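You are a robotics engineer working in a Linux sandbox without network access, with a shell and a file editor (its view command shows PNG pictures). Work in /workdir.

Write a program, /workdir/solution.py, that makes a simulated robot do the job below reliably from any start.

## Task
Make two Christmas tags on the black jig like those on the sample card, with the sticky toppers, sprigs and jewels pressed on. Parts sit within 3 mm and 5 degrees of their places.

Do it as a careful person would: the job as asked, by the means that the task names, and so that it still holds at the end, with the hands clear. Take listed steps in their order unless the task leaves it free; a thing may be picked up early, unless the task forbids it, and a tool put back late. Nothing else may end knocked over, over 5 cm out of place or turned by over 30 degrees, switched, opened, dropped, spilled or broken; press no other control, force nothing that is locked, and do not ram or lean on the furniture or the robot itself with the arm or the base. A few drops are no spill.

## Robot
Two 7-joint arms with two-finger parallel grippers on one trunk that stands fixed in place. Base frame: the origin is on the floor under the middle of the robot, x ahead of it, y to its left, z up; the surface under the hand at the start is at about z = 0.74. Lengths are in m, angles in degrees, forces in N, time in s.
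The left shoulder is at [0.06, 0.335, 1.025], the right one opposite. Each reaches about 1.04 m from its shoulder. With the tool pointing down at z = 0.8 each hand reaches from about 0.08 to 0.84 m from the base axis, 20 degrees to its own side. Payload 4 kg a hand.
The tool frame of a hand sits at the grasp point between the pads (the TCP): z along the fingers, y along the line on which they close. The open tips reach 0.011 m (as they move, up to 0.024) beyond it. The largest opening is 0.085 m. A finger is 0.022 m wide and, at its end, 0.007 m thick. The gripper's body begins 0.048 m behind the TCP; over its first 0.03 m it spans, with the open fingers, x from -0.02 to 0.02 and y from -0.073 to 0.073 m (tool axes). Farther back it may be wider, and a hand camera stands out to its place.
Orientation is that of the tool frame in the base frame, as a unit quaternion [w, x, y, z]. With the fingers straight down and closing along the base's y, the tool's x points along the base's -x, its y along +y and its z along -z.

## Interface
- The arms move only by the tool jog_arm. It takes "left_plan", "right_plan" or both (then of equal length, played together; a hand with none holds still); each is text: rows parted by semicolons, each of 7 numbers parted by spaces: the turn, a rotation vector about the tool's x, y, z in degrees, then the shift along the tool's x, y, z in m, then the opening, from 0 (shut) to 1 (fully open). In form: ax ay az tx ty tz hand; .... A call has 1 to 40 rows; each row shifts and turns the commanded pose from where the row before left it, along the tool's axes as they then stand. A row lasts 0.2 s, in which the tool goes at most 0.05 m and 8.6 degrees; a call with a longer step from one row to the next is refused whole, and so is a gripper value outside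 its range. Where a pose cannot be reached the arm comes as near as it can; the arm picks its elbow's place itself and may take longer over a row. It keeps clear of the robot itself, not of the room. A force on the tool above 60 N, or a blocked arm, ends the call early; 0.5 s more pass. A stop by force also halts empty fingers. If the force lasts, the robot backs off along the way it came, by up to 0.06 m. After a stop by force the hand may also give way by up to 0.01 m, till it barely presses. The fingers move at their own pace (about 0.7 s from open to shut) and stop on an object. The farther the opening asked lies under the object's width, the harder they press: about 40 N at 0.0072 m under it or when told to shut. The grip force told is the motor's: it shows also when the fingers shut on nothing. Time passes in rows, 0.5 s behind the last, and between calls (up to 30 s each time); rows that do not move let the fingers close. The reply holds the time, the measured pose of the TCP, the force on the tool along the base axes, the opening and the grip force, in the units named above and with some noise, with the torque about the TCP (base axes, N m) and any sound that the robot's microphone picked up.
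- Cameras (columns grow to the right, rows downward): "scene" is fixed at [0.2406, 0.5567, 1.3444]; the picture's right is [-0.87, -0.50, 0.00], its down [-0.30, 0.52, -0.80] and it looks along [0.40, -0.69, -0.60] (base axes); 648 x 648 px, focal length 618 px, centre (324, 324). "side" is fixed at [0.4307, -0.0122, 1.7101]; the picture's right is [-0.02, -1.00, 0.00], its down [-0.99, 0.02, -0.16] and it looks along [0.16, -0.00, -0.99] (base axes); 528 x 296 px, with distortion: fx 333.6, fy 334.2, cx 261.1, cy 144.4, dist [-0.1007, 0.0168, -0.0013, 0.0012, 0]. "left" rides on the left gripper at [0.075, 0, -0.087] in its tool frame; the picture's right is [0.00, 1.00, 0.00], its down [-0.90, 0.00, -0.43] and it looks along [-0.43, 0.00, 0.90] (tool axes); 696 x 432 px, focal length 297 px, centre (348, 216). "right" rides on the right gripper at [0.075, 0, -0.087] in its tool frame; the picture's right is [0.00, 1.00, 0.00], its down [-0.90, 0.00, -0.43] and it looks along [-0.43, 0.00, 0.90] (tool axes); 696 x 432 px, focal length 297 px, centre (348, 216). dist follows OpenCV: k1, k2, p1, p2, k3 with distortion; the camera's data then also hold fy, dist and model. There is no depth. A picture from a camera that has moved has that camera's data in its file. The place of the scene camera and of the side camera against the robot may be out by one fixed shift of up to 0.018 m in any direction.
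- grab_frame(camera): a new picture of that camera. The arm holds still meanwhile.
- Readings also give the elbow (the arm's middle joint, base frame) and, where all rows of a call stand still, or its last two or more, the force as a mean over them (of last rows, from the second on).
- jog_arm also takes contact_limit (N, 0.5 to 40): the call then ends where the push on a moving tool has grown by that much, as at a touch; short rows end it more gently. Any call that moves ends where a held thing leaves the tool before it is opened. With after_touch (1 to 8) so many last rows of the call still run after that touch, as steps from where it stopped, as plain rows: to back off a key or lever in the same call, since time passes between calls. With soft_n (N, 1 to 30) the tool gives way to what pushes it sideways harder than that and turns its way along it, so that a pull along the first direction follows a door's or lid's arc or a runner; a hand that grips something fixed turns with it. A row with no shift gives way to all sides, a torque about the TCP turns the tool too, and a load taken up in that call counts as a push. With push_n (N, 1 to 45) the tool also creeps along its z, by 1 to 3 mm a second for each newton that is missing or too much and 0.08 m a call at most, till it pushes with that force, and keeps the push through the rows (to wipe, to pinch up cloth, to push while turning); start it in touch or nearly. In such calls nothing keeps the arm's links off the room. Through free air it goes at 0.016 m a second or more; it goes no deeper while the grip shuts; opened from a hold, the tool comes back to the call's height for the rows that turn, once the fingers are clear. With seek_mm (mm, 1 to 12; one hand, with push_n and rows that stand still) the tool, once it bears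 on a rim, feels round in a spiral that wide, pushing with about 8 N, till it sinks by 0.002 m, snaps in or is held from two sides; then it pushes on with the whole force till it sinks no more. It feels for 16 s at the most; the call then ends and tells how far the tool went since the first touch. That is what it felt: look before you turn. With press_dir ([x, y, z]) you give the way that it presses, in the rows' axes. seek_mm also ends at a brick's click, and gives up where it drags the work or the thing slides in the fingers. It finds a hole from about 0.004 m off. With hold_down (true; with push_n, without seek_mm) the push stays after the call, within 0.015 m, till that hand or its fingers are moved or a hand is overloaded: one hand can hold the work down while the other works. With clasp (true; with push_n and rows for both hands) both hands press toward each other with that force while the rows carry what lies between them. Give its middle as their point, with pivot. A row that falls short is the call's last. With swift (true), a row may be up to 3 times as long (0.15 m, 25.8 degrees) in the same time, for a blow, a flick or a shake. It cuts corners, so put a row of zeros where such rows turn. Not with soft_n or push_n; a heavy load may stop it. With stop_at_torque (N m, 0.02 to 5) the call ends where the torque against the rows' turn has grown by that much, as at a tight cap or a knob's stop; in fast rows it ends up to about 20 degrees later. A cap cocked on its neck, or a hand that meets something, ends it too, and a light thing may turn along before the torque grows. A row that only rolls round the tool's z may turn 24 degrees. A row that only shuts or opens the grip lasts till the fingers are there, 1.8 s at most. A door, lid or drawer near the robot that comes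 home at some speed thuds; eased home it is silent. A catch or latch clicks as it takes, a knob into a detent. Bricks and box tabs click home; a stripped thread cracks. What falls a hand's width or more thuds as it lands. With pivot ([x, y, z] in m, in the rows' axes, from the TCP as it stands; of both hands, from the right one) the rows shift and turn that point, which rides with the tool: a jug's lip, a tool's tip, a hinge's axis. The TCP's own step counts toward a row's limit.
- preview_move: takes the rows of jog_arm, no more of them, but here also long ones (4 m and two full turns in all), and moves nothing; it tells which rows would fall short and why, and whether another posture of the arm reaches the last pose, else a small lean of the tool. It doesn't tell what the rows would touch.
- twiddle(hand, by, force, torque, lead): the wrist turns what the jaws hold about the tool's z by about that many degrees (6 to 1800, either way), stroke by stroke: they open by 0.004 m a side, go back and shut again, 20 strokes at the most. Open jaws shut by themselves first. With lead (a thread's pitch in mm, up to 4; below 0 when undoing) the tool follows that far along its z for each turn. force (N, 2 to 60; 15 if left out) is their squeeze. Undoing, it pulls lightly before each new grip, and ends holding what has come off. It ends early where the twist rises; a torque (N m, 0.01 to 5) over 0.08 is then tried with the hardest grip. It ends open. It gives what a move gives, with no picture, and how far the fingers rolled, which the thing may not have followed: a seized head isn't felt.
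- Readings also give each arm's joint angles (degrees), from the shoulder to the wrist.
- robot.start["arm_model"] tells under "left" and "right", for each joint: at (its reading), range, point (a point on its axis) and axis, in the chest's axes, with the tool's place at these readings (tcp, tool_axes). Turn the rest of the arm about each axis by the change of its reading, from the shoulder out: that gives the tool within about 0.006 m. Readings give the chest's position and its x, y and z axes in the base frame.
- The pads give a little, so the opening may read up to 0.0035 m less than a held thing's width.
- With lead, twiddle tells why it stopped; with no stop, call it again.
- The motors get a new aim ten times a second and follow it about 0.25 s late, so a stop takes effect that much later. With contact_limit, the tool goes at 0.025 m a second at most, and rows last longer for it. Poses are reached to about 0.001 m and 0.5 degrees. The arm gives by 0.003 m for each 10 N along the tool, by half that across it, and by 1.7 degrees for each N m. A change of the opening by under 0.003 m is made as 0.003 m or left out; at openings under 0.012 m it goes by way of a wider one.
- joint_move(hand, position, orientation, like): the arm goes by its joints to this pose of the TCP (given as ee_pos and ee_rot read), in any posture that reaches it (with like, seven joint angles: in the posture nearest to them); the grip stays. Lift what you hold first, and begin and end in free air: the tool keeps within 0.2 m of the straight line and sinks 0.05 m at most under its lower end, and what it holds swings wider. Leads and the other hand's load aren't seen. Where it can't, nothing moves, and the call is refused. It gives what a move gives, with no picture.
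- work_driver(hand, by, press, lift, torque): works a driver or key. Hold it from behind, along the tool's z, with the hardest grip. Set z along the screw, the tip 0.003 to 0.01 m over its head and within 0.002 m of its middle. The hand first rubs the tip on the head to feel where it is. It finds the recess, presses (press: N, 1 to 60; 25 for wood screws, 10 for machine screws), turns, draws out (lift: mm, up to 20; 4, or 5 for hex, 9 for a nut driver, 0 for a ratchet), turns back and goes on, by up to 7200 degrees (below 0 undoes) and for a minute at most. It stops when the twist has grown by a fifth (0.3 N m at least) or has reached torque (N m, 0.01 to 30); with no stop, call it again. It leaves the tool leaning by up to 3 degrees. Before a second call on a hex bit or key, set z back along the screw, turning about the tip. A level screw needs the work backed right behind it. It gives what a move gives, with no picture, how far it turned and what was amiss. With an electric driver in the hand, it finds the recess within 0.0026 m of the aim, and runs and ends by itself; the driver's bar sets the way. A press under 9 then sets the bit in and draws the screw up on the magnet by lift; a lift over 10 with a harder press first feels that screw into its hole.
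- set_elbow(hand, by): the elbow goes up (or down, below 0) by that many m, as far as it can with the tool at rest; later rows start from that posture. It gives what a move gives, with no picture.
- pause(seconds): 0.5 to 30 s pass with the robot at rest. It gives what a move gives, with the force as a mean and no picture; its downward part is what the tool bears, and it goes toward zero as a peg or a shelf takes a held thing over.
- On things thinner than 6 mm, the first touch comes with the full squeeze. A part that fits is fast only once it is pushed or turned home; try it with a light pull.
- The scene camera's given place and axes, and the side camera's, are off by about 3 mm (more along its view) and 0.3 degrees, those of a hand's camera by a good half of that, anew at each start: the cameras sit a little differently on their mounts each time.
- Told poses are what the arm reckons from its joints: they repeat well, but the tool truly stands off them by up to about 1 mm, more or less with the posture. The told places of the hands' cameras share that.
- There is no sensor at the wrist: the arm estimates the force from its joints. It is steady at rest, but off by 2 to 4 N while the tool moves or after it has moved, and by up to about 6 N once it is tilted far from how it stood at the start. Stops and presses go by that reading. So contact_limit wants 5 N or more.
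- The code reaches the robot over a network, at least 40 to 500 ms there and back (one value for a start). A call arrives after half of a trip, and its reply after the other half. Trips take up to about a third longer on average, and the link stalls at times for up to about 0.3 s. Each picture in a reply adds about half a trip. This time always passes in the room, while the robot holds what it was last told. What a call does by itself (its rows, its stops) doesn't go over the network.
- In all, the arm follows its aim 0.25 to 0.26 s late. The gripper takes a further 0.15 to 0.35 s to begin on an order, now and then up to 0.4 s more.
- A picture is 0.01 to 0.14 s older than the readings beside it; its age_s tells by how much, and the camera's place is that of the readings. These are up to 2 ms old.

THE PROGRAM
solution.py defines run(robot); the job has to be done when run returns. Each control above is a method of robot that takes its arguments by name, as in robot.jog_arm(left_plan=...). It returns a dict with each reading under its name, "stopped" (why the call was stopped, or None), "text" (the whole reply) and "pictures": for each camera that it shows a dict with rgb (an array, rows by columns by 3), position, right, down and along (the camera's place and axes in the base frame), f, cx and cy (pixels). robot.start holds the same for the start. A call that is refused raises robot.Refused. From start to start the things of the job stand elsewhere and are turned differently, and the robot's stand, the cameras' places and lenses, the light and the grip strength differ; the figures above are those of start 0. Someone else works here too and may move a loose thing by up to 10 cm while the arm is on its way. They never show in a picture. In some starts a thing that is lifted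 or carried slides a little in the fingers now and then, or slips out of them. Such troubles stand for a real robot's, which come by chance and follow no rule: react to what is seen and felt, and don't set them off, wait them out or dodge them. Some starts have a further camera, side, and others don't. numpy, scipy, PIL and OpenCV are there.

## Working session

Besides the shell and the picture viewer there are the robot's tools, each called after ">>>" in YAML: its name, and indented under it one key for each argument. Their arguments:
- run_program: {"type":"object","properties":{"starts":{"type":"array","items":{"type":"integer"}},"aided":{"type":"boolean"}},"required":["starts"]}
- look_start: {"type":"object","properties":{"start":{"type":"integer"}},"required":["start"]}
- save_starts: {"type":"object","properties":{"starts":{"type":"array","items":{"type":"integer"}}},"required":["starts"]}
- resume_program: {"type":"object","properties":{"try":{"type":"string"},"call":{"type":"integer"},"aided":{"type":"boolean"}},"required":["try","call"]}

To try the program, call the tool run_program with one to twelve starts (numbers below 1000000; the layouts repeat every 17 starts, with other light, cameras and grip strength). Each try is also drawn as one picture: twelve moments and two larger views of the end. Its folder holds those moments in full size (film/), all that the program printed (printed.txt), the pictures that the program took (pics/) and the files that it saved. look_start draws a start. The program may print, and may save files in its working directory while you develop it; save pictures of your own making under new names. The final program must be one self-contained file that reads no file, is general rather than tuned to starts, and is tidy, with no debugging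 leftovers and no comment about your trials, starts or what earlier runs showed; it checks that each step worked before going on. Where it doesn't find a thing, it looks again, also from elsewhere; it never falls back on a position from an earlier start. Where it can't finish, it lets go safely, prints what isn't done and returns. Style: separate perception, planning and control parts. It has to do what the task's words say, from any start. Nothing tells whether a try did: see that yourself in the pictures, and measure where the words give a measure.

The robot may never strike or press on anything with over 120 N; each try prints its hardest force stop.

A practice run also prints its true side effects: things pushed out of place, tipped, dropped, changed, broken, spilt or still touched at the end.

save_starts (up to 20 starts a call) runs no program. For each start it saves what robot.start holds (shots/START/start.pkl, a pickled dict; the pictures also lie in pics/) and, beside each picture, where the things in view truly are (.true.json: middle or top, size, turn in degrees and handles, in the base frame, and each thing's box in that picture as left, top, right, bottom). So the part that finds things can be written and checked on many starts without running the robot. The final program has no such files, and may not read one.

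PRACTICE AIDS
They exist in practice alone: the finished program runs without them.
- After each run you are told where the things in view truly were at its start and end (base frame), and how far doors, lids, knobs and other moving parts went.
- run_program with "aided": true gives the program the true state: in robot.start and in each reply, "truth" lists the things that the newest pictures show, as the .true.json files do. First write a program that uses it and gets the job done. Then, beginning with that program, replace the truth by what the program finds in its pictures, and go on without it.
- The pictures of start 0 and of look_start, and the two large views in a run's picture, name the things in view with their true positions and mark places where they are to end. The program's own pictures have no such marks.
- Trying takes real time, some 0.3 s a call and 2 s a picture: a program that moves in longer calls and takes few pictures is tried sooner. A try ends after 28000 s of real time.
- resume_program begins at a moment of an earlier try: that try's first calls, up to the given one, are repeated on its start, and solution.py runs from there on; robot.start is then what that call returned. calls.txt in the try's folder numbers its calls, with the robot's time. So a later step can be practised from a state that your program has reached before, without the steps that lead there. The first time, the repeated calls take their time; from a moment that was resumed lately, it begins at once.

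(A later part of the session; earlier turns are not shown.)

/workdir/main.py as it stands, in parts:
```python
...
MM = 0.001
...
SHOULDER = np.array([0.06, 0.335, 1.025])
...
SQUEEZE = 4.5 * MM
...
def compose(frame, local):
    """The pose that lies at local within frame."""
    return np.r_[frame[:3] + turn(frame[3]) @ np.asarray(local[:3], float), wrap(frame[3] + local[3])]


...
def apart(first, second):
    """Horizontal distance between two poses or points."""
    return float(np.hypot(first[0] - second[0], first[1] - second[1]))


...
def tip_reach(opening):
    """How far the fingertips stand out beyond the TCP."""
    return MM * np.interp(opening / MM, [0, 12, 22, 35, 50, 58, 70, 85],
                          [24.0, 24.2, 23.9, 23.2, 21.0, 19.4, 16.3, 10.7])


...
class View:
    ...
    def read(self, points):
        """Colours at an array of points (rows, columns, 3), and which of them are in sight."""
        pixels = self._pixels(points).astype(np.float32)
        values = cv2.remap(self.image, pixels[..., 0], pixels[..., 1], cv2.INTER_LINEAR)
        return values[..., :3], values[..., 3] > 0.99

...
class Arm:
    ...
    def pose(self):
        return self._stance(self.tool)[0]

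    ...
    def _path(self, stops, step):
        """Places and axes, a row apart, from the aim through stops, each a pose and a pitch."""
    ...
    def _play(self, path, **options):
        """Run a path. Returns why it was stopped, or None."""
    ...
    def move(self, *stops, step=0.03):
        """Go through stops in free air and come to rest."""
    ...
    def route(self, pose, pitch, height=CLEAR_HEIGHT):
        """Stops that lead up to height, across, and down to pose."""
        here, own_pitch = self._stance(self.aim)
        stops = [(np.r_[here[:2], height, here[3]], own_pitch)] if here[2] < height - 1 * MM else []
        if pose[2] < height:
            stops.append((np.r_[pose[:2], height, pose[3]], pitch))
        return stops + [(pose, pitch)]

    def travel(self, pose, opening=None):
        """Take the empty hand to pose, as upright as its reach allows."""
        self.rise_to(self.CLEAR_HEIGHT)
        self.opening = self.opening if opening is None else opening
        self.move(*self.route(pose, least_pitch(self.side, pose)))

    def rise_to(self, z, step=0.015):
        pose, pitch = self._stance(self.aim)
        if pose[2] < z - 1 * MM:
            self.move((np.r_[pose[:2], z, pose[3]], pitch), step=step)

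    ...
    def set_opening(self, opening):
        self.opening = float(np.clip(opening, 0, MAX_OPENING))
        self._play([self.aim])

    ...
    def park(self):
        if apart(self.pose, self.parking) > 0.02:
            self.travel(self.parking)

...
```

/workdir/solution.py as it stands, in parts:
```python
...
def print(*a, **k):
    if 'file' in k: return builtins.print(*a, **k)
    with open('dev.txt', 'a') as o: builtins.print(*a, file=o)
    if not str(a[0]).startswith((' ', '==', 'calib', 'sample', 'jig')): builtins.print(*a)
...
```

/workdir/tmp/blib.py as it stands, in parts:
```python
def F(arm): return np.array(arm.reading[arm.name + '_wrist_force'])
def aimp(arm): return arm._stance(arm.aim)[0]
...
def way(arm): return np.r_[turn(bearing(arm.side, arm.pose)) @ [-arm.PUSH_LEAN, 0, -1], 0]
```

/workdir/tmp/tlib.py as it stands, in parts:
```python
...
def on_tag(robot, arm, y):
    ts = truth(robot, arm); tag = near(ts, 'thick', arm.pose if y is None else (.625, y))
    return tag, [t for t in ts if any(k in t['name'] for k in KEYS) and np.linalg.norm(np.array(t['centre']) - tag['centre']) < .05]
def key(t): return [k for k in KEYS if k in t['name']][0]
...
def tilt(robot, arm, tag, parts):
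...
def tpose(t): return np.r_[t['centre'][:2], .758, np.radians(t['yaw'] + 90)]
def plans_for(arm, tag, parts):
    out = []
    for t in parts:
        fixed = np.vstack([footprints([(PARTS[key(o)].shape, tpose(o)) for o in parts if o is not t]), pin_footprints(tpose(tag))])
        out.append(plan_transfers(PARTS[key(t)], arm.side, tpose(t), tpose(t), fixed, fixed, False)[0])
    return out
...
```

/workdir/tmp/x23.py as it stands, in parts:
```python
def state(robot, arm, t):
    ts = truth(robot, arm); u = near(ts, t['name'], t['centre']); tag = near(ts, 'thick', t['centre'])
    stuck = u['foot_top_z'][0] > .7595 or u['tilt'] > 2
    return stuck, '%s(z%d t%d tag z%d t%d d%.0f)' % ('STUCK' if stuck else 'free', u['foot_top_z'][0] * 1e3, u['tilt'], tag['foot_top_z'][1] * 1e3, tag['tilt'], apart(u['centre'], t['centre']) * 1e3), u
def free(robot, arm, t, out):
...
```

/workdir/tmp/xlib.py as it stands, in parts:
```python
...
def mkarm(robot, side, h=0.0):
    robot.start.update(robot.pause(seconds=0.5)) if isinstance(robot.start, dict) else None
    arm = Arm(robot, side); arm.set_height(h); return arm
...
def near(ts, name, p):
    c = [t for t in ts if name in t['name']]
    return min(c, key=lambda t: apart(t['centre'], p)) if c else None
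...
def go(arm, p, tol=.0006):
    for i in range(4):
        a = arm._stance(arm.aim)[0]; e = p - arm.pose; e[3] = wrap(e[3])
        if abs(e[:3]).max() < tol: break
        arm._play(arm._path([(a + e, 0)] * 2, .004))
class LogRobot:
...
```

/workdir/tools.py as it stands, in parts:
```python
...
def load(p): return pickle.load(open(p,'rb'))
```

```bash
cd /workdir; grep -n -B24 -A3 "it is not in its place" runs/039_start5/dev.txt | cut -c1-190; grep -n "held v" runs/039_start7/dev.txt runs/039_start8/dev.txt | cut -c1-170 | sed 's/runs.039_start//; s/dev.txt//'
```

```text
116-      held v65 slide (0.0 -0.1 0.0 0.0) abs (557.3 -4.4 768.9 0.3) q 0.63 TRUE 557 -5 z769 yaw 1 tilt 0
117-      touch (to 777.5) (556.8 -3.6 783.0 -8.9) [-1.5, -0.6, -1.3]
118-      held v66 slide (0.7 -0.2 0.0 0.0) abs (557.4 -3.3 757.5 0.3) q 0.68 TRUE 557 -4 z758 yaw 2 tilt 0
119-   press V1 True f 5.8 clear 0.8 -> 0.8 moved (-0.5 0.1 0.0 0.0) [-1.4, -0.3, -1.4]
120-      track v67 burgundy tag rel (0.6 -1.0 0.0 -0.1) abs (525.3 -18.4 756.0 -0.0) q 0.92 freez -1.0 TRUE 525 -18 z756 yaw 0 tilt 0
121-      track v67 gold jewel rel (1.1 0.9 0.0 0.0) abs (557.2 -3.4 758.0 -0.0) q 0.78 TRUE 556 -4 z758 yaw 2 tilt 0
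122-== gold jewel on the burgundy tag try 1 (496.3 -35.6 758.0 -0.0) t 539.8 cpu 75 call 314
123-      tri (587.9 -131.3 758.9 4.0) q ['0.70', '0.67']
124-   approach v70 (586.1 -132.0 762.0 4.0) -> (587.9 -131.3 758.9 4.0) grip (-1.9 -0.6 25.3 18.0) pitch 0 spin 0 off 0.0 gap 3.5 TRUE 586 -131 z762 yaw 5 tilt 0
125-   grasp True call 330 want 11.9 got 11.6 force 16.4 at (586.2 -132.6 784.0 22.3)
126-   seized clear 0.9 pitch 0
127-      held v71 slide (0.1 -0.2 0.0 0.0) abs (496.1 -36.4 769.1 0.1) q 0.76 TRUE 495 -37 z772 yaw 0 tilt 1
128-      touch (to 777.1) (494.6 -37.2 782.3 18.3) [-0.1, 1.1, 0.3]
129-      held v72 slide (0.4 -0.1 0.0 0.0) abs (496.9 -36.0 757.2 0.1) q 0.71 TRUE 495 -37 z760 yaw 0 tilt 1
130-   press V2 False f 0.0 clear 0.1 -> 0.1 moved (0.0 0.0 0.0 0.0) [-0.1, 1.1, 0.3]
131-      track v73 burgundy tag rel (0.4 -1.3 0.0 0.1) abs (525.1 -18.7 756.0 0.1) q 0.91 freez -0.2 TRUE 525 -18 z756 yaw 0 tilt 0
132-      track v73 gold jewel rel (1.9 -5.4 0.0 0.0) abs (498.1 -41.4 758.0 0.1) q 0.00 TRUE 482 -13 z758 yaw 2 tilt 0
133-      track v74 burgundy tag rel (-0.2 -1.0 0.0 0.2) abs (524.5 -18.4 756.0 0.3) q 0.96 freez -0.4 TRUE 525 -18 z756 yaw 0 tilt 0
134-      track v74 gold jewel rel (2.9 -4.0 0.0 0.0) abs (498.5 -39.6 758.0 0.3) q 0.00 TRUE 482 -13 z758 yaw 2 tilt 0
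135-      track v75 burgundy tag rel (0.0 -0.5 0.0 0.1) abs (524.7 -17.9 756.0 0.2) q 0.91 freez -0.2 TRUE 525 -18 z756 yaw 0 tilt 0
136-      track v75 gold jewel rel (1.9 -4.4 0.0 0.0) abs (497.7 -39.6 758.0 0.2) q 0.00 TRUE 482 -13 z758 yaw 2 tilt 0
137-      track v76 burgundy tag rel (-0.4 -1.3 0.0 0.3) abs (524.3 -18.7 756.0 0.3) q 0.93 freez -0.9 TRUE 525 -18 z756 yaw 0 tilt 0
138-      track v76 gold jewel rel (2.8 -5.7 0.0 0.0) abs (498.2 -41.7 758.0 0.3) q 0.00 TRUE 479 -67 z803 yaw 63 tilt 98
139-   inspect False call 350
140:gold jewel on the burgundy tag: it is not in its place
141-== gold jewel on the burgundy tag try 2 (495.4 -36.1 758.0 0.3) t 601.9 cpu 84 call 350
142-      track v77 burgundy tag rel (0.2 -1.1 0.0 0.2) abs (524.9 -18.5 756.0 0.2) q 0.90 freez 0.1 TRUE 525 -18 z756 yaw 0 tilt 0
143-      track v77 gold jewel rel (1.9 -5.3 0.0 0.0) abs (497.9 -41.0 758.0 0.2) q 0.00 TRUE 482 -13 z758 yaw 2 tilt 0
7/:20:      held v16 slide (0.5 0.5 0.0 -0.3) abs (576.2 -67.0 768.2 -0.5) q 0.93 TRUE 577 -67 z768 yaw 0 tilt 1
7/:22:      held v17 slide (0.1 0.2 0.0 -0.4) abs (573.8 -67.4 756.2 -0.2) q 0.93 TRUE 575 -67 z756 yaw 0 tilt 0
7/:29:      held v22 slide (-0.1 -0.1 0.0 0.1) abs (574.0 19.5 765.7 -0.2) q 0.97 TRUE 573 19 z766 yaw 0 tilt 0
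7/:31:      held v23 slide (0.0 -0.1 0.0 -0.1) abs (575.3 18.2 755.7 -0.2) q 0.98 TRUE 574 18 z756 yaw 0 tilt 0
7/:38:      held v28 slide (0.0 0.0 0.0 -0.1) abs (569.9 -67.0 769.3 -1.4) q 0.70 TRUE 571 -67 z769 yaw 0 tilt 0
7/:40:      held v29 slide (-0.1 0.1 0.0 -0.1) abs (569.6 -67.2 757.8 -2.0) q 0.71 TRUE 571 -67 z758 yaw -1 tilt 0
7/:49:      held v34 slide (0.2 -0.1 0.0 -0.4) abs (535.0 26.3 770.7 -0.1) q 0.58 TRUE 535 26 z771 yaw 0 tilt 0
7/:51:      held v35 slide (-0.1 0.1 0.0 -0.6) abs (534.1 26.3 757.6 0.2) q 0.56 TRUE 534 26 z758 yaw 0 tilt 0
7/:60:      held v40 slide (-0.0 0.3 0.0 -0.4) abs (605.8 22.9 768.8 7.6) q 0.76 TRUE 605 23 z769 yaw 8 tilt 0
7/:62:      held v41 slide (-0.3 0.2 0.0 -0.2) abs (606.5 21.8 757.9 8.3) q 0.80 TRUE 606 22 z758 yaw 8 tilt 0
7/:71:      held v46 slide (-0.7 -0.3 0.0 0.1) abs (570.5 18.5 769.0 -0.3) q 0.56 TRUE 571 19 z769 yaw 0 tilt 0
7/:73:      held v47 slide (-0.2 -0.1 0.0 0.3) abs (572.5 18.6 757.8 -0.2) q 0.58 TRUE 572 19 z758 yaw 0 tilt 0
7/:82:      held v52 slide (0.3 -0.5 0.0 0.0) abs (533.9 -62.5 768.2 0.5) q 0.57 TRUE 534 -62 z768 yaw 2 tilt 0
7/:84:      held v53 slide (0.7 0.0 0.0 0.0) abs (533.6 -61.8 757.7 0.1) q 0.49 TRUE 534 -62 z758 yaw 1 tilt 0
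7/:93:      held v58 slide (0.2 0.5 0.0 0.0) abs (605.8 -53.9 768.6 -0.4) q 0.82 TRUE 606 -54 z769 yaw 1 tilt 0
7/:95:      held v59 slide (0.2 0.4 0.0 0.0) abs (605.7 -53.9 757.6 -0.4) q 0.79 TRUE 606 -54 z758 yaw 1 tilt 0
7/:110:      held v65 slide (-0.0 -0.1 0.0 0.0) abs (545.3 -86.0 769.4 -0.4) q 0.50 TRUE 546 -86 z769 yaw 1 tilt 0
7/:112:      held v66 slide (0.0 0.1 0.0 0.0) abs (545.4 -85.6 757.7 0.1) q 0.57 TRUE 546 -85 z758 yaw 1 tilt 0
7/:121:      held v71 slide (-0.0 -0.1 0.0 0.0) abs (543.6 0.0 770.9 -0.4) q 0.89 TRUE 544 0 z771 yaw 144 tilt 0
7/:123:      held v72 slide (-0.5 -0.1 0.0 0.0) abs (544.9 -1.1 757.7 -0.4) q 0.79 TRUE 545 -1 z758 yaw 143 tilt 0
8/:20:      held v16 slide (0.4 0.2 0.0 0.0) abs (624.6 -116.9 765.7 0.2) q 0.94 TRUE 626 -117 z765 yaw 0 tilt 1
8/:22:      held v17 slide (0.9 0.3 0.0 -0.2) abs (625.4 -117.7 755.7 -0.5) q 0.93 TRUE 626 -118 z756 yaw 0 tilt 1
8/:29:      held v22 slide (0.3 0.2 0.0 0.1) abs (626.1 -31.4 766.9 0.3) q 0.97 TRUE 626 -32 z767 yaw 0 tilt 0
8/:31:      held v23 slide (-0.1 0.1 0.0 0.0) abs (624.4 -32.0 756.1 -0.2) q 0.96 TRUE 624 -32 z756 yaw 0 tilt 0
8/:38:      held v28 slide (-0.2 0.2 0.0 -0.1) abs (621.2 -116.8 768.6 -1.8) q 0.64 TRUE 622 -118 z769 yaw -1 tilt 0
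8/:40:      held v29 slide (-0.1 0.5 0.0 0.0) abs (621.3 -116.7 757.7 -1.8) q 0.65 TRUE 622 -118 z758 yaw -1 tilt 0
8/:49:      held v34 slide (0.8 0.5 0.0 1.0) abs (582.9 -24.1 769.6 0.9) q 0.60 TRUE 583 -24 z770 yaw 0 tilt 0
8/:51:      held v35 slide (0.6 0.5 0.0 1.0) abs (584.4 -24.0 757.9 -0.0) q 0.56 TRUE 584 -24 z758 yaw 0 tilt 0
8/:60:      held v40 slide (-0.3 -0.3 0.0 0.4) abs (653.6 -29.2 768.3 8.3) q 0.67 TRUE 654 -29 z768 yaw 8 tilt 0
8/:62:      held v41 slide (-0.3 -0.0 0.0 0.0) abs (655.2 -29.2 757.9 7.3) q 0.81 TRUE 655 -29 z758 yaw 7 tilt 0
8/:71:      held v46 slide (-0.3 -0.0 0.0 0.1) abs (621.0 -31.7 769.1 0.0) q 0.49 TRUE 621 -32 z769 yaw 0 tilt 0
8/:73:      held v47 slide (0.0 -0.1 0.0 0.4) abs (620.4 -32.9 758.2 0.2) q 0.48 TRUE 621 -33 z758 yaw 0 tilt 0
8/:82:      held v52 slide (-0.0 0.5 0.0 0.0) abs (584.0 -111.1 768.5 -0.5) q 0.60 TRUE 585 -112 z768 yaw 0 tilt 1
8/:84:      held v53 slide (0.6 0.5 0.0 0.0) abs (584.5 -111.1 757.7 -0.5) q 0.62 TRUE 584 -113 z758 yaw 0 tilt 0
8/:99:      held v59 slide (-0.4 0.5 0.0 0.0) abs (595.5 -134.3 767.7 0.0) q 0.60 TRUE 596 -135 z768 yaw 0 tilt 0
8/:101:      held v60 slide (-0.2 0.5 0.0 0.0) abs (596.4 -134.6 758.0 -0.5) q 0.71 TRUE 597 -135 z758 yaw 0 tilt 0
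8/:110:      held v65 slide (0.8 0.5 0.0 0.0) abs (655.7 -103.4 768.6 0.5) q 0.70 TRUE 656 -104 z769 yaw 1 tilt 0
8/:112:      held v66 slide (0.3 0.5 0.0 0.0) abs (655.3 -103.7 757.7 0.1) q 0.77 TRUE 655 -105 z758 yaw 1 tilt 0
8/:121:      held v71 slide (-0.6 0.5 0.0 0.0) abs (592.9 -49.8 768.2 -0.4) q 0.92 TRUE 593 -49 z768 yaw 108 tilt 1
8/:123:      held v72 slide (-0.2 0.4 0.0 0.0) abs (593.9 -49.0 757.8 0.1) q 0.89 TRUE 594 -49 z758 yaw 108 tilt 1
```

```bash
cd /workdir; cat tmp/x12.py; sed -n 1,22p runs/028_start1/log.txt | cut -c1-150; echo; sed -n 1,14p runs/027_start1/log.txt | cut -c1-150
```

```text
def run(robot):
    robot = LogRobot(robot)
    arm = mkarm(robot, -1, -0.0005); width = .0405; arm.opening = .0395 - SQUEEZE
    z = .758 + .0016 + tip_reach(width); home = np.r_[arm.pose[:2], z, arm.pose[3]]
    for how in [('rows', 4), ('rows', 9), ('limit', 13), ('limit', 6)] * 5:
        reseat(arm, home, width, z); f0 = F(arm); z0 = arm.pose[2]
        if how[0] == 'rows':
            rows(arm, how[1] * MM * way(arm), .001, 4); f = F(arm) - f0
            rows(arm, -how[1] * MM * way(arm), 1 * MM, 1)
        else:
            arm.bear_down(how[1]); f = F(arm) - f0
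        z1 = arm.pose[2]
        ok = lifts(robot, arm, home, 'burgundy tag')
        print(how, 'F', f.round(1), 'clear %.1f %.1f' % ((z0 - z) * 1e3 + 1.6, (z1 - z) * 1e3 + 1.6), 'BOND %.1f' % unbond(robot, arm, home, 'burgundy tag') if ok else '-')
2 213.5 right 2 [] [-0.0, -0.0, -1.7] [0.6314, -0.0216, 0.7824] F [-0.8, -0.8, -0.5] w 0.0408 19.8  []
3 214.4 right 2 [] [0.2, 1.2, 0.3] [0.6305, -0.0204, 0.7819] F [-1.3, 0.0, 0.0] w 0.0408 19.7  []
4 215.4 right 2 [] [-0.7, 0.0, -0.2] [0.6315, -0.0199, 0.7818] F [-0.7, -1.4, -0.6] w 0.0408 19.6  []
5 216.3 right 2 [] [0.3, -0.5, -0.3] [0.6316, -0.0199, 0.782] F [-0.6, -1.2, -0.5] w 0.0408 19.9  []
6 217.5 right 1 [] [0.0, 0.0, 0.0] [0.6316, -0.0199, 0.782] F [-0.7, -1.2, -0.4] w 0.0437 0.0  []
7 218.5 right 2 [] [0.4, -0.5, 0.5] [0.6308, -0.0211, 0.7816] F [-1.8, 0.1, -0.4] w 0.0437 0.0  []
8 219.4 right 2 [] [-0.4, 0.7, 0.1] [0.6311, -0.0196, 0.7816] F [-1.5, -0.7, 1.0] w 0.0437 0.0  []
9 220.4 right 2 [] [-0.1, -0.8, 0.1] [0.6317, -0.0207, 0.7815] F [-1.6, -1.0, 0.4] w 0.0437 0.0  []
10 221.3 right 2 [] [0.5, 0.3, 0.0] [0.6312, -0.0209, 0.7816] F [-0.8, -0.3, 0.3] w 0.0437 0.0  []
11 222.5 right 1 [] [0.0, 0.0, 0.0] [0.6308, -0.021, 0.7816] F [-0.8, -0.5, 0.2] w 0.0408 19.0  []
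12 226.0 right 15 [] [2.0, -1.1, 9.0] [0.6309, -0.0209, 0.7814] F [-2.5, -1.4, 12.1] w 0.0408 18.8  []
13 229.6 right 15 [] [-2.0, 1.1, -9.0] [0.6302, -0.0207, 0.7815] F [0.4, -1.5, 2.4] w 0.0408 19.1  []
14 230.6 right 2 [] [0.0, 0.0, -3.5] [0.6306, -0.0202, 0.7844] F [-1.2, 0.4, -0.1] w 0.0408 18.5  []
16 231.6 right 2 [] [-0.6, -0.2, 2.3] [0.6308, -0.0207, 0.7817] F [-0.2, -0.6, -0.7] w 0.0408 18.5  []
17 233.1 right 1 [] [0.0, 0.0, 0.0] [0.6307, -0.0206, 0.7817] F [-0.2, -0.6, -0.7] w 0.0437 0.1  []
18 234.2 right 1 [] [0.0, 0.0, 0.0] [0.6307, -0.0206, 0.7818] F [-0.2, -0.7, -0.7] w 0.0408 18.8  []
19 237.8 right 15 [] [3.1, -1.8, 9.0] [0.6304, -0.0206, 0.7816] F [1.2, 0.2, 9.7] w 0.0408 18.5  []
20 241.3 right 15 [] [-3.1, 1.8, -9.0] [0.6306, -0.0208, 0.7817] F [0.7, -0.1, 0.0] w 0.0408 19.0  []
21 242.3 right 2 [] [0.0, 0.0, -3.5] [0.6307, -0.0208, 0.7847] F [-0.6, 0.5, -0.5] w 0.0408 18.6  []
23 243.3 right 2 [] [-0.5, 0.4, 2.6] [0.6308, -0.0207, 0.7825] F [-0.7, -0.5, -0.6] w 0.0408 19.3  []
24 244.9 right 1 [] [0.0, 0.0, 0.0] [0.6308, -0.0207, 0.7825] F [-0.5, -0.5, -0.6] w 0.0437 0.0  []
25 245.8 right 2 [] [-0.4, 0.3, 1.0] [0.632, -0.0203, 0.7812] F [-1.0, -1.0, -0.5] w 0.0437 0.1  []

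2 213.5 right 2 [] [-0.0, -0.0, -1.7] [0.6314, -0.0216, 0.7824] F [-0.8, -0.8, -0.5] w 0.0408 19.8  []
3 214.4 right 2 [] [0.2, 1.2, 0.3] [0.6305, -0.0204, 0.7819] F [-1.3, 0.0, 0.0] w 0.0408 19.7  []
4 215.4 right 2 [] [-0.7, 0.0, -0.2] [0.6315, -0.0199, 0.7818] F [-0.7, -1.4, -0.6] w 0.0408 19.6  []
5 216.3 right 2 [] [0.3, -0.5, -0.3] [0.6316, -0.0199, 0.782] F [-0.6, -1.2, -0.5] w 0.0408 19.9  []
6 217.5 right 1 [] [0.0, 0.0, 0.0] [0.6316, -0.0199, 0.782] F [-0.7, -1.2, -0.4] w 0.0437 0.0  []
7 218.5 right 2 [] [0.4, -0.5, 0.5] [0.6308, -0.0211, 0.7816] F [-1.8, 0.1, -0.4] w 0.0437 0.0  []
8 219.4 right 2 [] [-0.4, 0.7, 0.1] [0.6311, -0.0196, 0.7816] F [-1.5, -0.7, 1.0] w 0.0437 0.0  []
9 220.4 right 2 [] [-0.1, -0.8, 0.1] [0.6317, -0.0207, 0.7815] F [-1.6, -1.0, 0.4] w 0.0437 0.0  []
10 221.3 right 2 [] [0.5, 0.3, 0.0] [0.6312, -0.0209, 0.7816] F [-0.8, -0.3, 0.3] w 0.0437 0.0  []
11 222.5 right 1 [] [0.0, 0.0, 0.0] [0.6308, -0.021, 0.7816] F [-0.8, -0.5, 0.2] w 0.0408 19.0  []
12 224.8 right 9 [] [0.4, -0.2, 4.0] [0.6311, -0.0209, 0.7815] F [-0.3, -1.9, 5.6] w 0.0408 18.8  []
13 226.6 right 6 [] [-0.4, 0.2, -4.0] [0.631, -0.021, 0.7816] F [0.0, -0.8, 0.8] w 0.0408 19.0  []
14 227.7 right 2 [] [0.0, 0.0, -3.5] [0.6311, -0.0206, 0.7847] F [0.2, -1.1, -0.2] w 0.0408 19.3  []
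16 228.7 right 2 [] [-0.1, 0.2, 2.5] [0.6309, -0.0207, 0.7824] F [1.0, -1.1, -0.1] w 0.0408 18.8  []
```

```bash
cd /workdir; cat > tmp/x24.py <<'EOF'
exec(open('/workdir/tmp/x23.py').read().split('def run(')[0]) if False else None
EOF
sed '/^def run(/,$d' tmp/x23.py > tmp/flib.py
cat > tmp/x24.py <<'EOF'
def crown(robot, arm, t, plan, opening, n, out):
    g = plan.grip; tcp = compose(np.r_[tpose(t)[:3], plan.yaw], g.pose); w = g.width
    arm.opening = w + 2 * plan.gap; arm.move(*arm.route(tcp + [0, 0, .008, 0], 0, tcp[2] + .012)); go(arm, tcp + [0, 0, .007, 0]); go(arm, tcp, .0005)
    arm.set_opening(w - SQUEEZE); p0 = arm.pose; arm.set_opening(w + .0036)
    z = .758 + np.interp(opening / 2, [.00285, .0046, .006], [.0065, .0053, .0033]) + tip_reach(opening)
    top = np.r_[p0[:2], z, p0[3]]; go(arm, top + [0, 0, .003, 0], .0004); arm.set_opening(opening); info = []
    for i in range(n):
        go(arm, top + [0, 0, .002, 0], .0005); f0 = F(arm); a = aimp(arm) + [0, 0, z - arm.pose[2], 0]; wv = 6 * MM * way(arm)
        arm._play(arm._path([(a, 0), (a + wv, 0), (a + wv, 0)], .0015)); f = F(arm) - f0; dz = arm.pose[2] - z; wd = arm.width
        arm._play(arm._path([(a, 0), (a + [0, 0, .004, 0], 0), (a + [0, 0, .004, 0], 0)], .0015))
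        stuck, text, u = state(robot, arm, t); info.append('%.0f/%.1f/%.1f' % (f[2], dz * 1e3, wd * 1e3))
        if stuck: out.append(' '.join(info[-2:]) + ' ' + text); return True, i + 1, u
    out.append(info[0] + ' ' + info[-1] + ' d%.0f' % (apart(u['centre'], t['centre']) * 1e3))
    return False, n, u
def run(robot):
    robot = LogRobot(robot); count = {}
    arms = {-1: mkarm(robot, -1, H[0]), 1: mkarm(robot, 1, H[1])}
    for side, y, n in ((-1, -.017, 6), (1, .069, 6)):
        arm = arms[side]; arm.PUSH_LEAN = .28
        arm.travel(np.array([.64, y, .86, 0])); tag, parts = on_tag(robot, arm, y); plans = plans_for(arm, tag, parts); stuck = False
        for p, t in zip(plans, parts): p.yaw = tpose(t)[3] + p.spin
        for r in range(n):
            opening = (.0100, .0075)[r % 2]; out = []
            for k, (t, plan) in enumerate(zip(parts, plans)):
                if 'jewel' not in key(t): continue
                stuck, c, parts[k] = crown(robot, arm, t, plan, opening, 5, out); count[opening] = count.get(opening, 0) + c
                if stuck:
                    arm.set_opening(0); stuck = free(robot, arm, t, out)
                    if stuck: break
                    arm.rise_to(.82); arm.move((aimp(arm), 0)); parts[k] = near(on_tag(robot, arm, y)[1], t['name'], t['centre'])
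                arm.rise_to(.80)
            print(opening, '; '.join(out))
            if stuck: break
        print('presses', count)
        if not stuck: arm.rise_to(.83); tag, now = on_tag(robot, arm, y); tilt(robot, arm, tag, now)
        arm.park()
EOF
(cat main.py tmp/xlib.py tmp/blib.py tmp/tlib.py tmp/flib.py; echo "H=(0.0006,0)"; cat tmp/x24.py) > solution.py
```

```text
(no output)
```

>>> resume_program:
  try: "022_start3"
  call: 345
  aided: true

```text
start 3: the program ran to its end; ended at 1772 s after 916 calls; force stops 0; side effects: joy rainbow is still touched; joy burgundy is still touched; picture: runs/040_start3/film.png
truly, at the start (base frame, m): thick rainbow tag middle [0.726, 0.254, 0.763], turned -86.0 degrees; white joy topper middle [0.579, 0.211, 0.765], turned -86.0 degrees; fir sprig middle [0.766, 0.184, 0.765], turned -86.0 degrees; berry sprig middle [0.711, 0.18, 0.765], turned -86.0 degrees; silver jewel middle [0.656, 0.176, 0.765], turned -86.0 degrees; thick burgundy tag middle [0.793, -0.191, 0.763], turned -85.0 degrees; gold joy topper middle [0.641, -0.172, 0.765], turned -85.0 degrees; gold jewel middle [0.822, -0.116, 0.765], turned -85.0 degrees; gold jewel middle [0.767, -0.121, 0.765], turned -85.0 degrees; gold jewel middle [0.712, -0.126, 0.765], turned -85.0 degrees; letter s block middle [0.595, -0.29, 0.752], turned -85.0 degrees; letter x block middle [0.675, -0.29, 0.752], turned -93.0 degrees; letter r block middle [0.595, -0.355, 0.752], turned -88.0 degrees; burgundy trimmings board middle [0.726, -0.164, 0.751], turned -85.0 degrees; red wedge middle [0.675, -0.355, 0.75], turned -90.0 degrees; rainbow trimmings board middle [0.664, 0.217, 0.751], turned -86.0 degrees
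truly, at the end (base frame, m): thick rainbow tag middle [0.42, 0.379, 0.985], turned -49.0 degrees; white joy topper middle [0.418, 0.377, 0.989], turned -49.0 degrees; fir sprig middle [0.441, 0.402, 0.989], turned -41.0 degrees; berry sprig middle [0.477, 0.208, 0.743], turned -96.0 degrees; silver jewel middle [0.41, 0.346, 0.99], turned 97.0 degrees; thick burgundy tag middle [0.421, -0.381, 0.985], turned -130.0 degrees; gold joy topper middle [0.408, -0.362, 0.989], turned -122.0 degrees; gold jewel middle [0.394, -0.35, 0.99], turned 86.0 degrees; gold jewel middle [0.388, -0.372, 0.99], turned -87.0 degrees; gold jewel middle [0.455, -0.39, 0.989], turned -131.0 degrees; letter r block middle [0.595, -0.355, 0.752], turned -88.0 degrees; red album page middle [0.609, 0.38, 0.757], turned -90.0 degrees; letter s block middle [0.595, -0.29, 0.752], turned -85.0 degrees; red wedge middle [0.675, -0.355, 0.75], turned -90.0 degrees; type holder middle [0.655, -0.48, 0.748], turned -90.0 degrees; letter x block middle [0.675, -0.29, 0.752], turned -93.0 degrees
0.01 6/-1.5/10.5 6/-1.6/10.5 d1; 7/-1.5/10.5 6/-1.3/9.9 d1; 5/-1.3/10.5 6/-1.7/10.9 d1
0.0075 7/-0.9/7.1 8/-0.8/7.1 d0; 5/-1.1/7.5 7/-0.9/7.1 d0; 6/-0.8/7.1 7/-0.7/7.5 d1
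0.01 7/-1.3/10.5 8/-1.4/10.5 d0; 8/-1.3/10.5 7/-1.7/10.5 d1; 6/-1.5/10.5 6/-1.7/10.9 d1
0.0075 7/-0.9/7.1 6/-0.8/7.1 d1; 6/-0.8/7.5 6/-0.9/7.5 d1; 7/-1.1/8.2 6/-1.1/8.2 d1
0.01 7/-1.6/10.5 6/-1.4/10.5 d0; 7/-1.8/10.9 8/-1.9/10.9 d1; 7/-1.7/10.9 6/-1.6/10.9 d0
0.0075 7/-0.8/7.5 7/-1.0/7.1 d0; 7/-1.2/7.5 8/-1.1/7.5 d1; 7/-0.8/8.2 6/-1.0/8.2 d0
presses {0.01: 45, 0.0075: 45}
KEPT 4 of 4 lost ['gold jo@5']
0.01 6/-1.8/10.9 6/-1.5/10.9 d1
0.0075 7/-1.3/8.5 6/-1.3/8.2 d0
0.01 5/-1.6/10.5 10/0.3/9.9 d1
0.0075 9/-1.3/8.2 10/-0.8/8.2 d1
0.01 7/-1.9/10.9 8/-1.7/10.9 d1
0.0075 6/-0.9/7.5 7/-1.0/7.5 d0
presses {0.01: 60, 0.0075: 60}
KEPT 3 of 4 lost ['berry@40']
```

```bash
cd /workdir; ls shots | tr '\n' ' '; cat > tmp/r1.py <<'EOF'
import json,glob,numpy as np
from main import *
for s in range(17):
    fs=glob.glob(f'shots/{s}/pics/*.true.json'); j=None
    for f in fs:
        d=json.load(open(f)); d=d if isinstance(d,list) else d.get('things',d)
        for t in d:
            if 'jig' in t['name']: j=t
    if j is None: print(s,'none'); continue
    c=np.array(j['centre']); out=[]
    for side in (1,-1):
        p=c[:2]+[.031,side*.043]
        out.append(['%.0f'%(1e3*np.hypot(*(p-SHOULDER[:2]*[1,sd]))) for sd in (side,-side)])
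    print(s,c,j['yaw'],out)
EOF
./py tmp/r1.py; sed -n '/^def refine/,$p' src/c_models.py | head -150
```

```text
0 1 10 11 12 13 14 15 16 2 3 4 5 6 7 8 9 0 none
1 none
2 none
3 none
4 none
5 none
6 none
7 none
8 none
9 none
10 none
11 none
12 none
13 none
14 none
15 none
16 none
def refine(shape, views, pose, start=0.8 * MM, free_height=False):
    """Climb from pose to the best fit of the shape in all the views."""
    ray = pose[:3] - np.mean([view.origin for view in views], axis=0)
    moves = [[1, 0, 0, 0], [0, 1, 0, 0]]
    if shape.symmetry == 1:
        moves.append([0, 0, 0, 1 / shape.radius])
    if free_height:
        moves.append([*(2 * ray / ray[2]), 0])
    moves = np.array(list(itertools.product((0, -1, 1), repeat=len(moves)))) @ np.array(moves)
    step = start
    while step > 0.04 * MM:
        for _ in range(8):
            poses = pose + step * moves
            best = np.argmax(sum(shape.score(view, poses, step) for view in views))
            pose = poses[best]
            if best == 0:
                break
        step /= 2
    return pose


def scores(shape, view, poses, blur):
    return np.concatenate([shape.score(view, poses[i:i + 200], blur) for i in range(0, len(poses), 200)])


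def turns(shape, swing, step):
    """Yaws within swing either way that move the shape's edge by about step."""
    count = int(swing * shape.radius / step) if shape.symmetry == 1 else 0
    return swing * np.arange(-count, count + 1) / max(count, 1)


def track(shape, view, guess, reach=6 * MM, swing=np.radians(12)):
    """The best pose of the shape near a guess, and its quality."""
    step = 1.5 * MM if shape.is_large else 1 * MM
    shifts = step * np.arange(-int(reach / step), int(reach / step) + 1)
    poses = guess + np.array(list(itertools.product(shifts, shifts, [0], turns(shape, swing, 1.5 * step))))
    pose = refine(shape, [view], poses[np.argmax(scores(shape, view, poses, step))], step / 2)
    return pose, shape.quality(view, pose)


def track_held(shape, view, gripped, hand_yaw, floor):
    """The pose of a held shape that was gripped at a pose, and its quality. It lies midway
    between the pads, but may have turned or slid along them, or down as far as floor."""
    drops = [0, 2, 4, 6] if shape.is_large else [0]
    slides = np.array(list(itertools.product(range(-6, 7), (-0.8, 0, 0.8), drops, turns(shape, np.radians(12), 1.5 * MM))))
    poses = gripped + np.c_[slides[:, :3] * [MM, MM, -MM] @ turn(hand_yaw).T, slides[:, 3]]
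    best = np.argmax(scores(shape, view, poses, 1 * MM) * (1 - 0.025 * np.abs(slides[:, 0])))
    pose = refine(shape, [view], poses[best], 0.5 * MM, free_height=shape.is_large)
    quality, drop = shape.quality(view, pose), gripped[2] - pose[2]
    if not shape.is_large:
        across = turn(hand_yaw)[:, 1]
        off_middle = (pose - gripped)[:3] @ across
        pose[:3] -= across * (off_middle - np.clip(off_middle, -0.5 * MM, 0.5 * MM))
        # A small thing that slid down looks as if it had come toward the camera.
        drift = (along_sight(view, shape, pose, pose[2] - 1 * MM) - pose)[:2]
        drop = (gripped - pose)[:2] @ drift / (drift @ drift) * MM
    z = gripped[2] if abs(drop) < 1.5 * MM or (drop < 0 and not shape.is_large) else max(gripped[2] - drop, floor)
    return along_sight(view, shape, pose, z), quality


def search(shape, view, middle, radius, yaw_range=np.radians(24), count=3):
    """Poses of the shape at the height of middle and within radius of it, with their
    qualities, best first."""
    points, rgb, seen = view.from_above(middle, radius + shape.radius, middle[2] + 0.7 * shape.height, shape.map_step)
    if seen.mean() < 0.01:
        return []
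    steps = int(np.ceil(yaw_range / np.radians(8)))
    likeness, yaws = shape.likeness(rgb, seen, middle[3] + yaw_range * np.arange(-steps, steps + 1) / max(steps, 1))
    likeness[~seen | (np.linalg.norm(points[..., :2] - middle[:2], axis=-1) > radius)] = 0
    peaks = np.argwhere((likeness == ndimage.maximum_filter(likeness, int(1.5 * shape.radius / shape.map_step)))
                        & (likeness > 0.25))
    found = []
    for cell in sorted(map(tuple, peaks), key=lambda cell: -likeness[cell])[:count]:
        pose = refine(shape, [view], np.r_[points[cell][:2], middle[2], yaws[cell]], 2 * shape.map_step)
        found.append((pose, shape.quality(view, pose)))
    return sorted(found, key=lambda item: -item[1])


def along_sight(view, shape, pose, z):
    """The pose at height z in which the shape would be seen where it is seen at pose."""
    ray = pose[:3] + 0.7 * shape.height * UP - view.origin
    return pose + np.r_[ray * (z - pose[2]) / ray[2], 0]


def triangulate(shape, sightings):
    """The pose, height included, of a shape seen as (view, pose) from two or more places."""
    lift = 0.7 * shape.height * UP
    rays = [pose[:3] + lift - view.origin for view, pose in sightings]
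    flatten = [np.eye(3) - np.outer(ray, ray) / (ray @ ray) for ray in rays]
    meeting = np.linalg.solve(sum(flatten), sum(m @ view.origin for m, (view, _) in zip(flatten, sightings)))
    start = np.r_[meeting - lift, sightings[-1][1][3]]
    return refine(shape, [view for view, _ in sightings], start, 0.4 * MM, free_height=True)


def agreed_poses(shape, views, middle, radius, count, allowed=lambda pose: True):
    """The count allowed poses near middle that the views bear out best, or none."""
    poses = []
    for view in views:
        for pose, _ in search(shape, view, middle, radius, count=count + shape.symmetry):
            if allowed(pose) and all(apart(pose, other) > shape.radius / 2 for other in poses):
                poses.append(refine(shape, views, pose))
    ratings = [sorted(shape.quality(view, pose) for view in views)[-2] for pose in poses]
    best = [poses[k] for k in np.argsort(ratings)[::-1][:count] if ratings[k] > LIKELY]
    return best if len(best) == count else []


def footprints(things):
    """Points (n, 2) that cover things given as (shape, pose)."""
    return np.vstack([np.empty((0, 2))] + [spread(pose, shape.cover)[0, :, :2] for shape, pose in things])


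def read_trimmings(tag, shapes, views, guess):
    """The pose of a finished tag and the poses of its trimmings, in the order of shapes; or None."""
    poses = agreed_poses(tag, views, guess, 0.02, 1)
    if not poses:
        return None
    base, found = poses[0], []

    def is_bare(pose):
        return (np.all(np.abs(relative(base, pose)[:2]) < tag.outline.max(axis=0) - 4 * MM)
                and np.all(np.linalg.norm(footprints(found) - pose[:2], axis=1) > 4 * MM))

    for shape in dict.fromkeys(shapes):
        poses = agreed_poses(shape, views, base + [0, 0, tag.height, 0], 0.05, shapes.count(shape), is_bare)
        if not poses:
            return None
        found += [(shape, pose) for pose in poses]
    return base, [pose for _, pose in found]


def colour_gains(view, jig):
    """Gains that give the jig's pads their own colour in this camera."""
    spots = MM * np.array(list(itertools.product(range(-35, 36, 5), (-55, -43, -31, 31, 43, 55), [PAD_TOP / MM])))
    rgb, seen = view.read(spread(jig, spots))
    return chroma(np.array(PAD_COLOUR, float)) / chroma(np.median(rgb[seen], axis=0))
```

```bash
cd /workdir; grep -h "^calib left" runs/0*/dev.txt runs/0*/printed.txt 2>/dev/null | awk '{print $(NF-5),$(NF-4)}' | sort | uniq | tr '\n' ';'; echo; cat > tmp/r1.py <<'EOF'
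import json,glob,numpy as np
for s in range(17):
    for f in glob.glob(f'shots/{s}/pics/*.true.json'):
        d=json.load(open(f)); d=d if isinstance(d,list) else [v for v in d.values() if isinstance(v,list)][0]
        c=[t['centre'] for t in d if 'letter s' in t['name']]
        if c: print(s, np.round(np.array(c[0][:2])+[.03,.315],3), end='; '); break
EOF
./py tmp/r1.py; sed -n 1,140p src/c_models.py
```

```text
(524.7 25.6;(574.1 -24.9;(574.3 74.3;(574.6 -124.8;(574.6 -24.7;(574.8 -24.8;(575.1 -24.5;(575.3 -74.4;(624.5 25.4;(624.6 -74.4;(624.6 25.3;(624.7 25.2;(624.8 25.3;(624.8 26.0;(624.8 26.1;(625.0 25.9;
0 [ 0.575 -0.025]; 1 [0.625 0.025]; 2 [ 0.575 -0.075]; 3 [0.625 0.025]; 4 [ 0.575 -0.125]; 5 [0.525 0.025]; 6 [ 0.575 -0.025]; 7 [ 0.575 -0.025]; 8 [ 0.625 -0.075]; 9 [ 0.575 -0.025]; 10 [0.575 0.075]; 11 [ 0.525 -0.025]; 12 [ 0.525 -0.025]; 13 [ 0.675 -0.075]; 14 [ 0.525 -0.075]; 15 [0.625 0.075]; 16 [ 0.625 -0.075]; # --------------------------------------------------------------------------------------
# Perception: how things look, and where they lie
# --------------------------------------------------------------------------------------

# Qualities of a match from which on it is trusted, or worth a closer look.
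SURE, LIKELY = 0.55, 0.38


class Shape:
    """A flat thing. Subclasses say how well poses of it fit a picture."""
    symmetry = 1
    map_step = 0.7 * MM

    def __init__(self, name, drawing, height):
        self.name, self.drawing, self.height = name, drawing, height
        self.in_hand = self  # how it looks between the fingers
        self.outline = drawing.outline()
        self.radius = np.linalg.norm(self.outline, axis=1).max()
        self.is_large = self.radius > 40 * MM  # enough for its size in a picture to tell its height
        inside = (np.argwhere(drawing.mask[::16, ::16]) * 16 - drawing.half) * drawing.STEP * MM
        self.cover = np.pad(np.vstack([self.outline, inside]), ((0, 0), (0, 1)))

    def score(self, view, poses, blur):
        """For each pose a measure to maximise; blur (m) widens its peak."""
        raise NotImplementedError

    def quality(self, view, pose):
        """From 0 to 1: how surely the thing is seen at this pose."""
        raise NotImplementedError

    def features(self, rgb):
        return rgb

    def template(self, yaw):
        return self.drawing.render(self.map_step, yaw)

    def likeness(self, rgb, seen, yaws):
        """For each cell of a map, how like the thing it looks, and at which yaw."""
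        image = self.features(rgb).astype(np.float32)
        image[~seen] = image[seen].mean(axis=0)
        maps = []
        for yaw in yaws:
            colours, mask = self.template(yaw)
            padded = cv2.copyMakeBorder(image, *[len(mask) // 2] * 4, cv2.BORDER_REPLICATE)
            match = cv2.matchTemplate(padded, self.features(colours).astype(np.float32),
                                      cv2.TM_CCOEFF_NORMED, mask=mask.astype(np.uint8))
            maps.append(np.where(np.abs(match) <= 1, match, 0))
        return np.max(maps, axis=0), np.asarray(yaws)[np.argmax(maps, axis=0)]


class Printed(Shape):
    """A thing known by the picture on its face."""

    def __init__(self, name, drawing, height, face):
        super().__init__(name, drawing, height)
        step = np.sqrt(drawing.mask.sum() / 1400) * drawing.STEP * MM
        colours, mask = drawing.render(step)
        cells = np.argwhere(mask) - len(mask) // 2
        self.points = np.c_[cells * step, np.full(len(cells), face)]
        self.colours = colours[mask]

    def score(self, view, poses, blur=0):
        rgb, seen = view.read(spread(poses, self.points))
        weights = seen[..., None].astype(np.float32)
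        found, wanted = ((c - weighted_mean(c, weights)[:, None]) * weights for c in (rgb, self.colours[None]))
        norm = np.sqrt((found ** 2).sum(axis=(1, 2)) * (wanted ** 2).sum(axis=(1, 2)))
        return (found * wanted).sum(axis=(1, 2)) / (norm + 1) * np.minimum(seen.mean(axis=1) / 0.45, 1)

    def quality(self, view, pose):
        rgb, seen = view.read(spread(pose, self.points))
        if not seen.any():
            return 0.0
        off_colour = np.linalg.norm(chroma(rgb[seen].mean(axis=0)) - chroma(self.colours[seen[0]].mean(axis=0)))
        return float(self.score(view, pose)[0] - 6 * max(off_colour - 0.08, 0))


class Edged(Shape):
    """A thing known by its edges: rows of x, y, z, the outward normal's x and y, and the
    depth of a wall under the edge that looks like the top."""
    least_seen = 0.3

    def __init__(self, name, drawing, height, edges):
        super().__init__(name, drawing, height)
        self.edges = edges
        self.normals = np.pad(edges[:, 3:5], ((0, 0), (0, 1)))

    def edge(self, inner, outer):
        return contrast(inner, outer)

    def _strength(self, view, poses, width, shift=0.0):
        """Contrast across each edge, moved outward by shift, and whether it is in sight."""
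        points = spread(poses, self.edges[:, :3])
        normals = spread(poses, self.edges[:, :3] + self.normals) - points
        faces_camera = ((view.origin - points) * normals).sum(axis=-1) > 0
        points[..., 2] -= faces_camera * self.edges[:, 5]
        return self._across(view, points + shift * normals, width * normals)

    def _across(self, view, points, steps):
        inner, inner_seen = view.read(points - steps)
        outer, outer_seen = view.read(points + steps)
        return self.edge(inner, outer), inner_seen & outer_seen

    def score(self, view, poses, blur):
        width = max(blur, np.linalg.norm(view.origin - np.atleast_2d(poses)[0, :3]) / view.focal)
        strength, seen = self._strength(view, poses, width)
        return weighted_mean(strength, seen) * np.minimum(seen.mean(axis=1) / self.least_seen, 1)

    def quality(self, view, pose):
        """The share of the edges that are stronger than what lies just beside them."""
        width = 1.2 * np.linalg.norm(view.origin - pose[:3]) / view.focal
        strength, seen = self._strength(view, pose, width)
        beside = np.maximum(*(self._strength(view, pose, width, side * 3 * width)[0] for side in (-1, 1)))
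        sharp = (strength > beside) & (strength > 0.2)
        return float(weighted_mean(sharp, seen)[0] * min(seen.mean() / self.least_seen, 1))


class Tag(Edged):
    map_step = 1.5 * MM

    def features(self, rgb):
        return chroma(rgb)

    def edge(self, inner, outer):
        return colour_contrast(inner, outer)

    def template(self, yaw):
        """The tag within a neutral border."""
        colours, mask = super().template(yaw)
        colours[~mask] = 100
        return colours, ndimage.binary_dilation(mask, iterations=4)

    def quality(self, view, pose):
        colours, mask = self.drawing.render(4 * MM)
        cells = np.argwhere(mask) - len(mask) // 2
        rgb, seen = view.read(spread(pose, np.c_[cells * 4 * MM, np.full(len(cells), self.height)]))
        alike = np.linalg.norm(chroma(rgb) - chroma(colours[mask]), axis=-1) < 0.17
        return super().quality(view, pose) * min(weighted_mean(alike, seen)[0] / 0.5, 1)


class Jewel(Edged):
```

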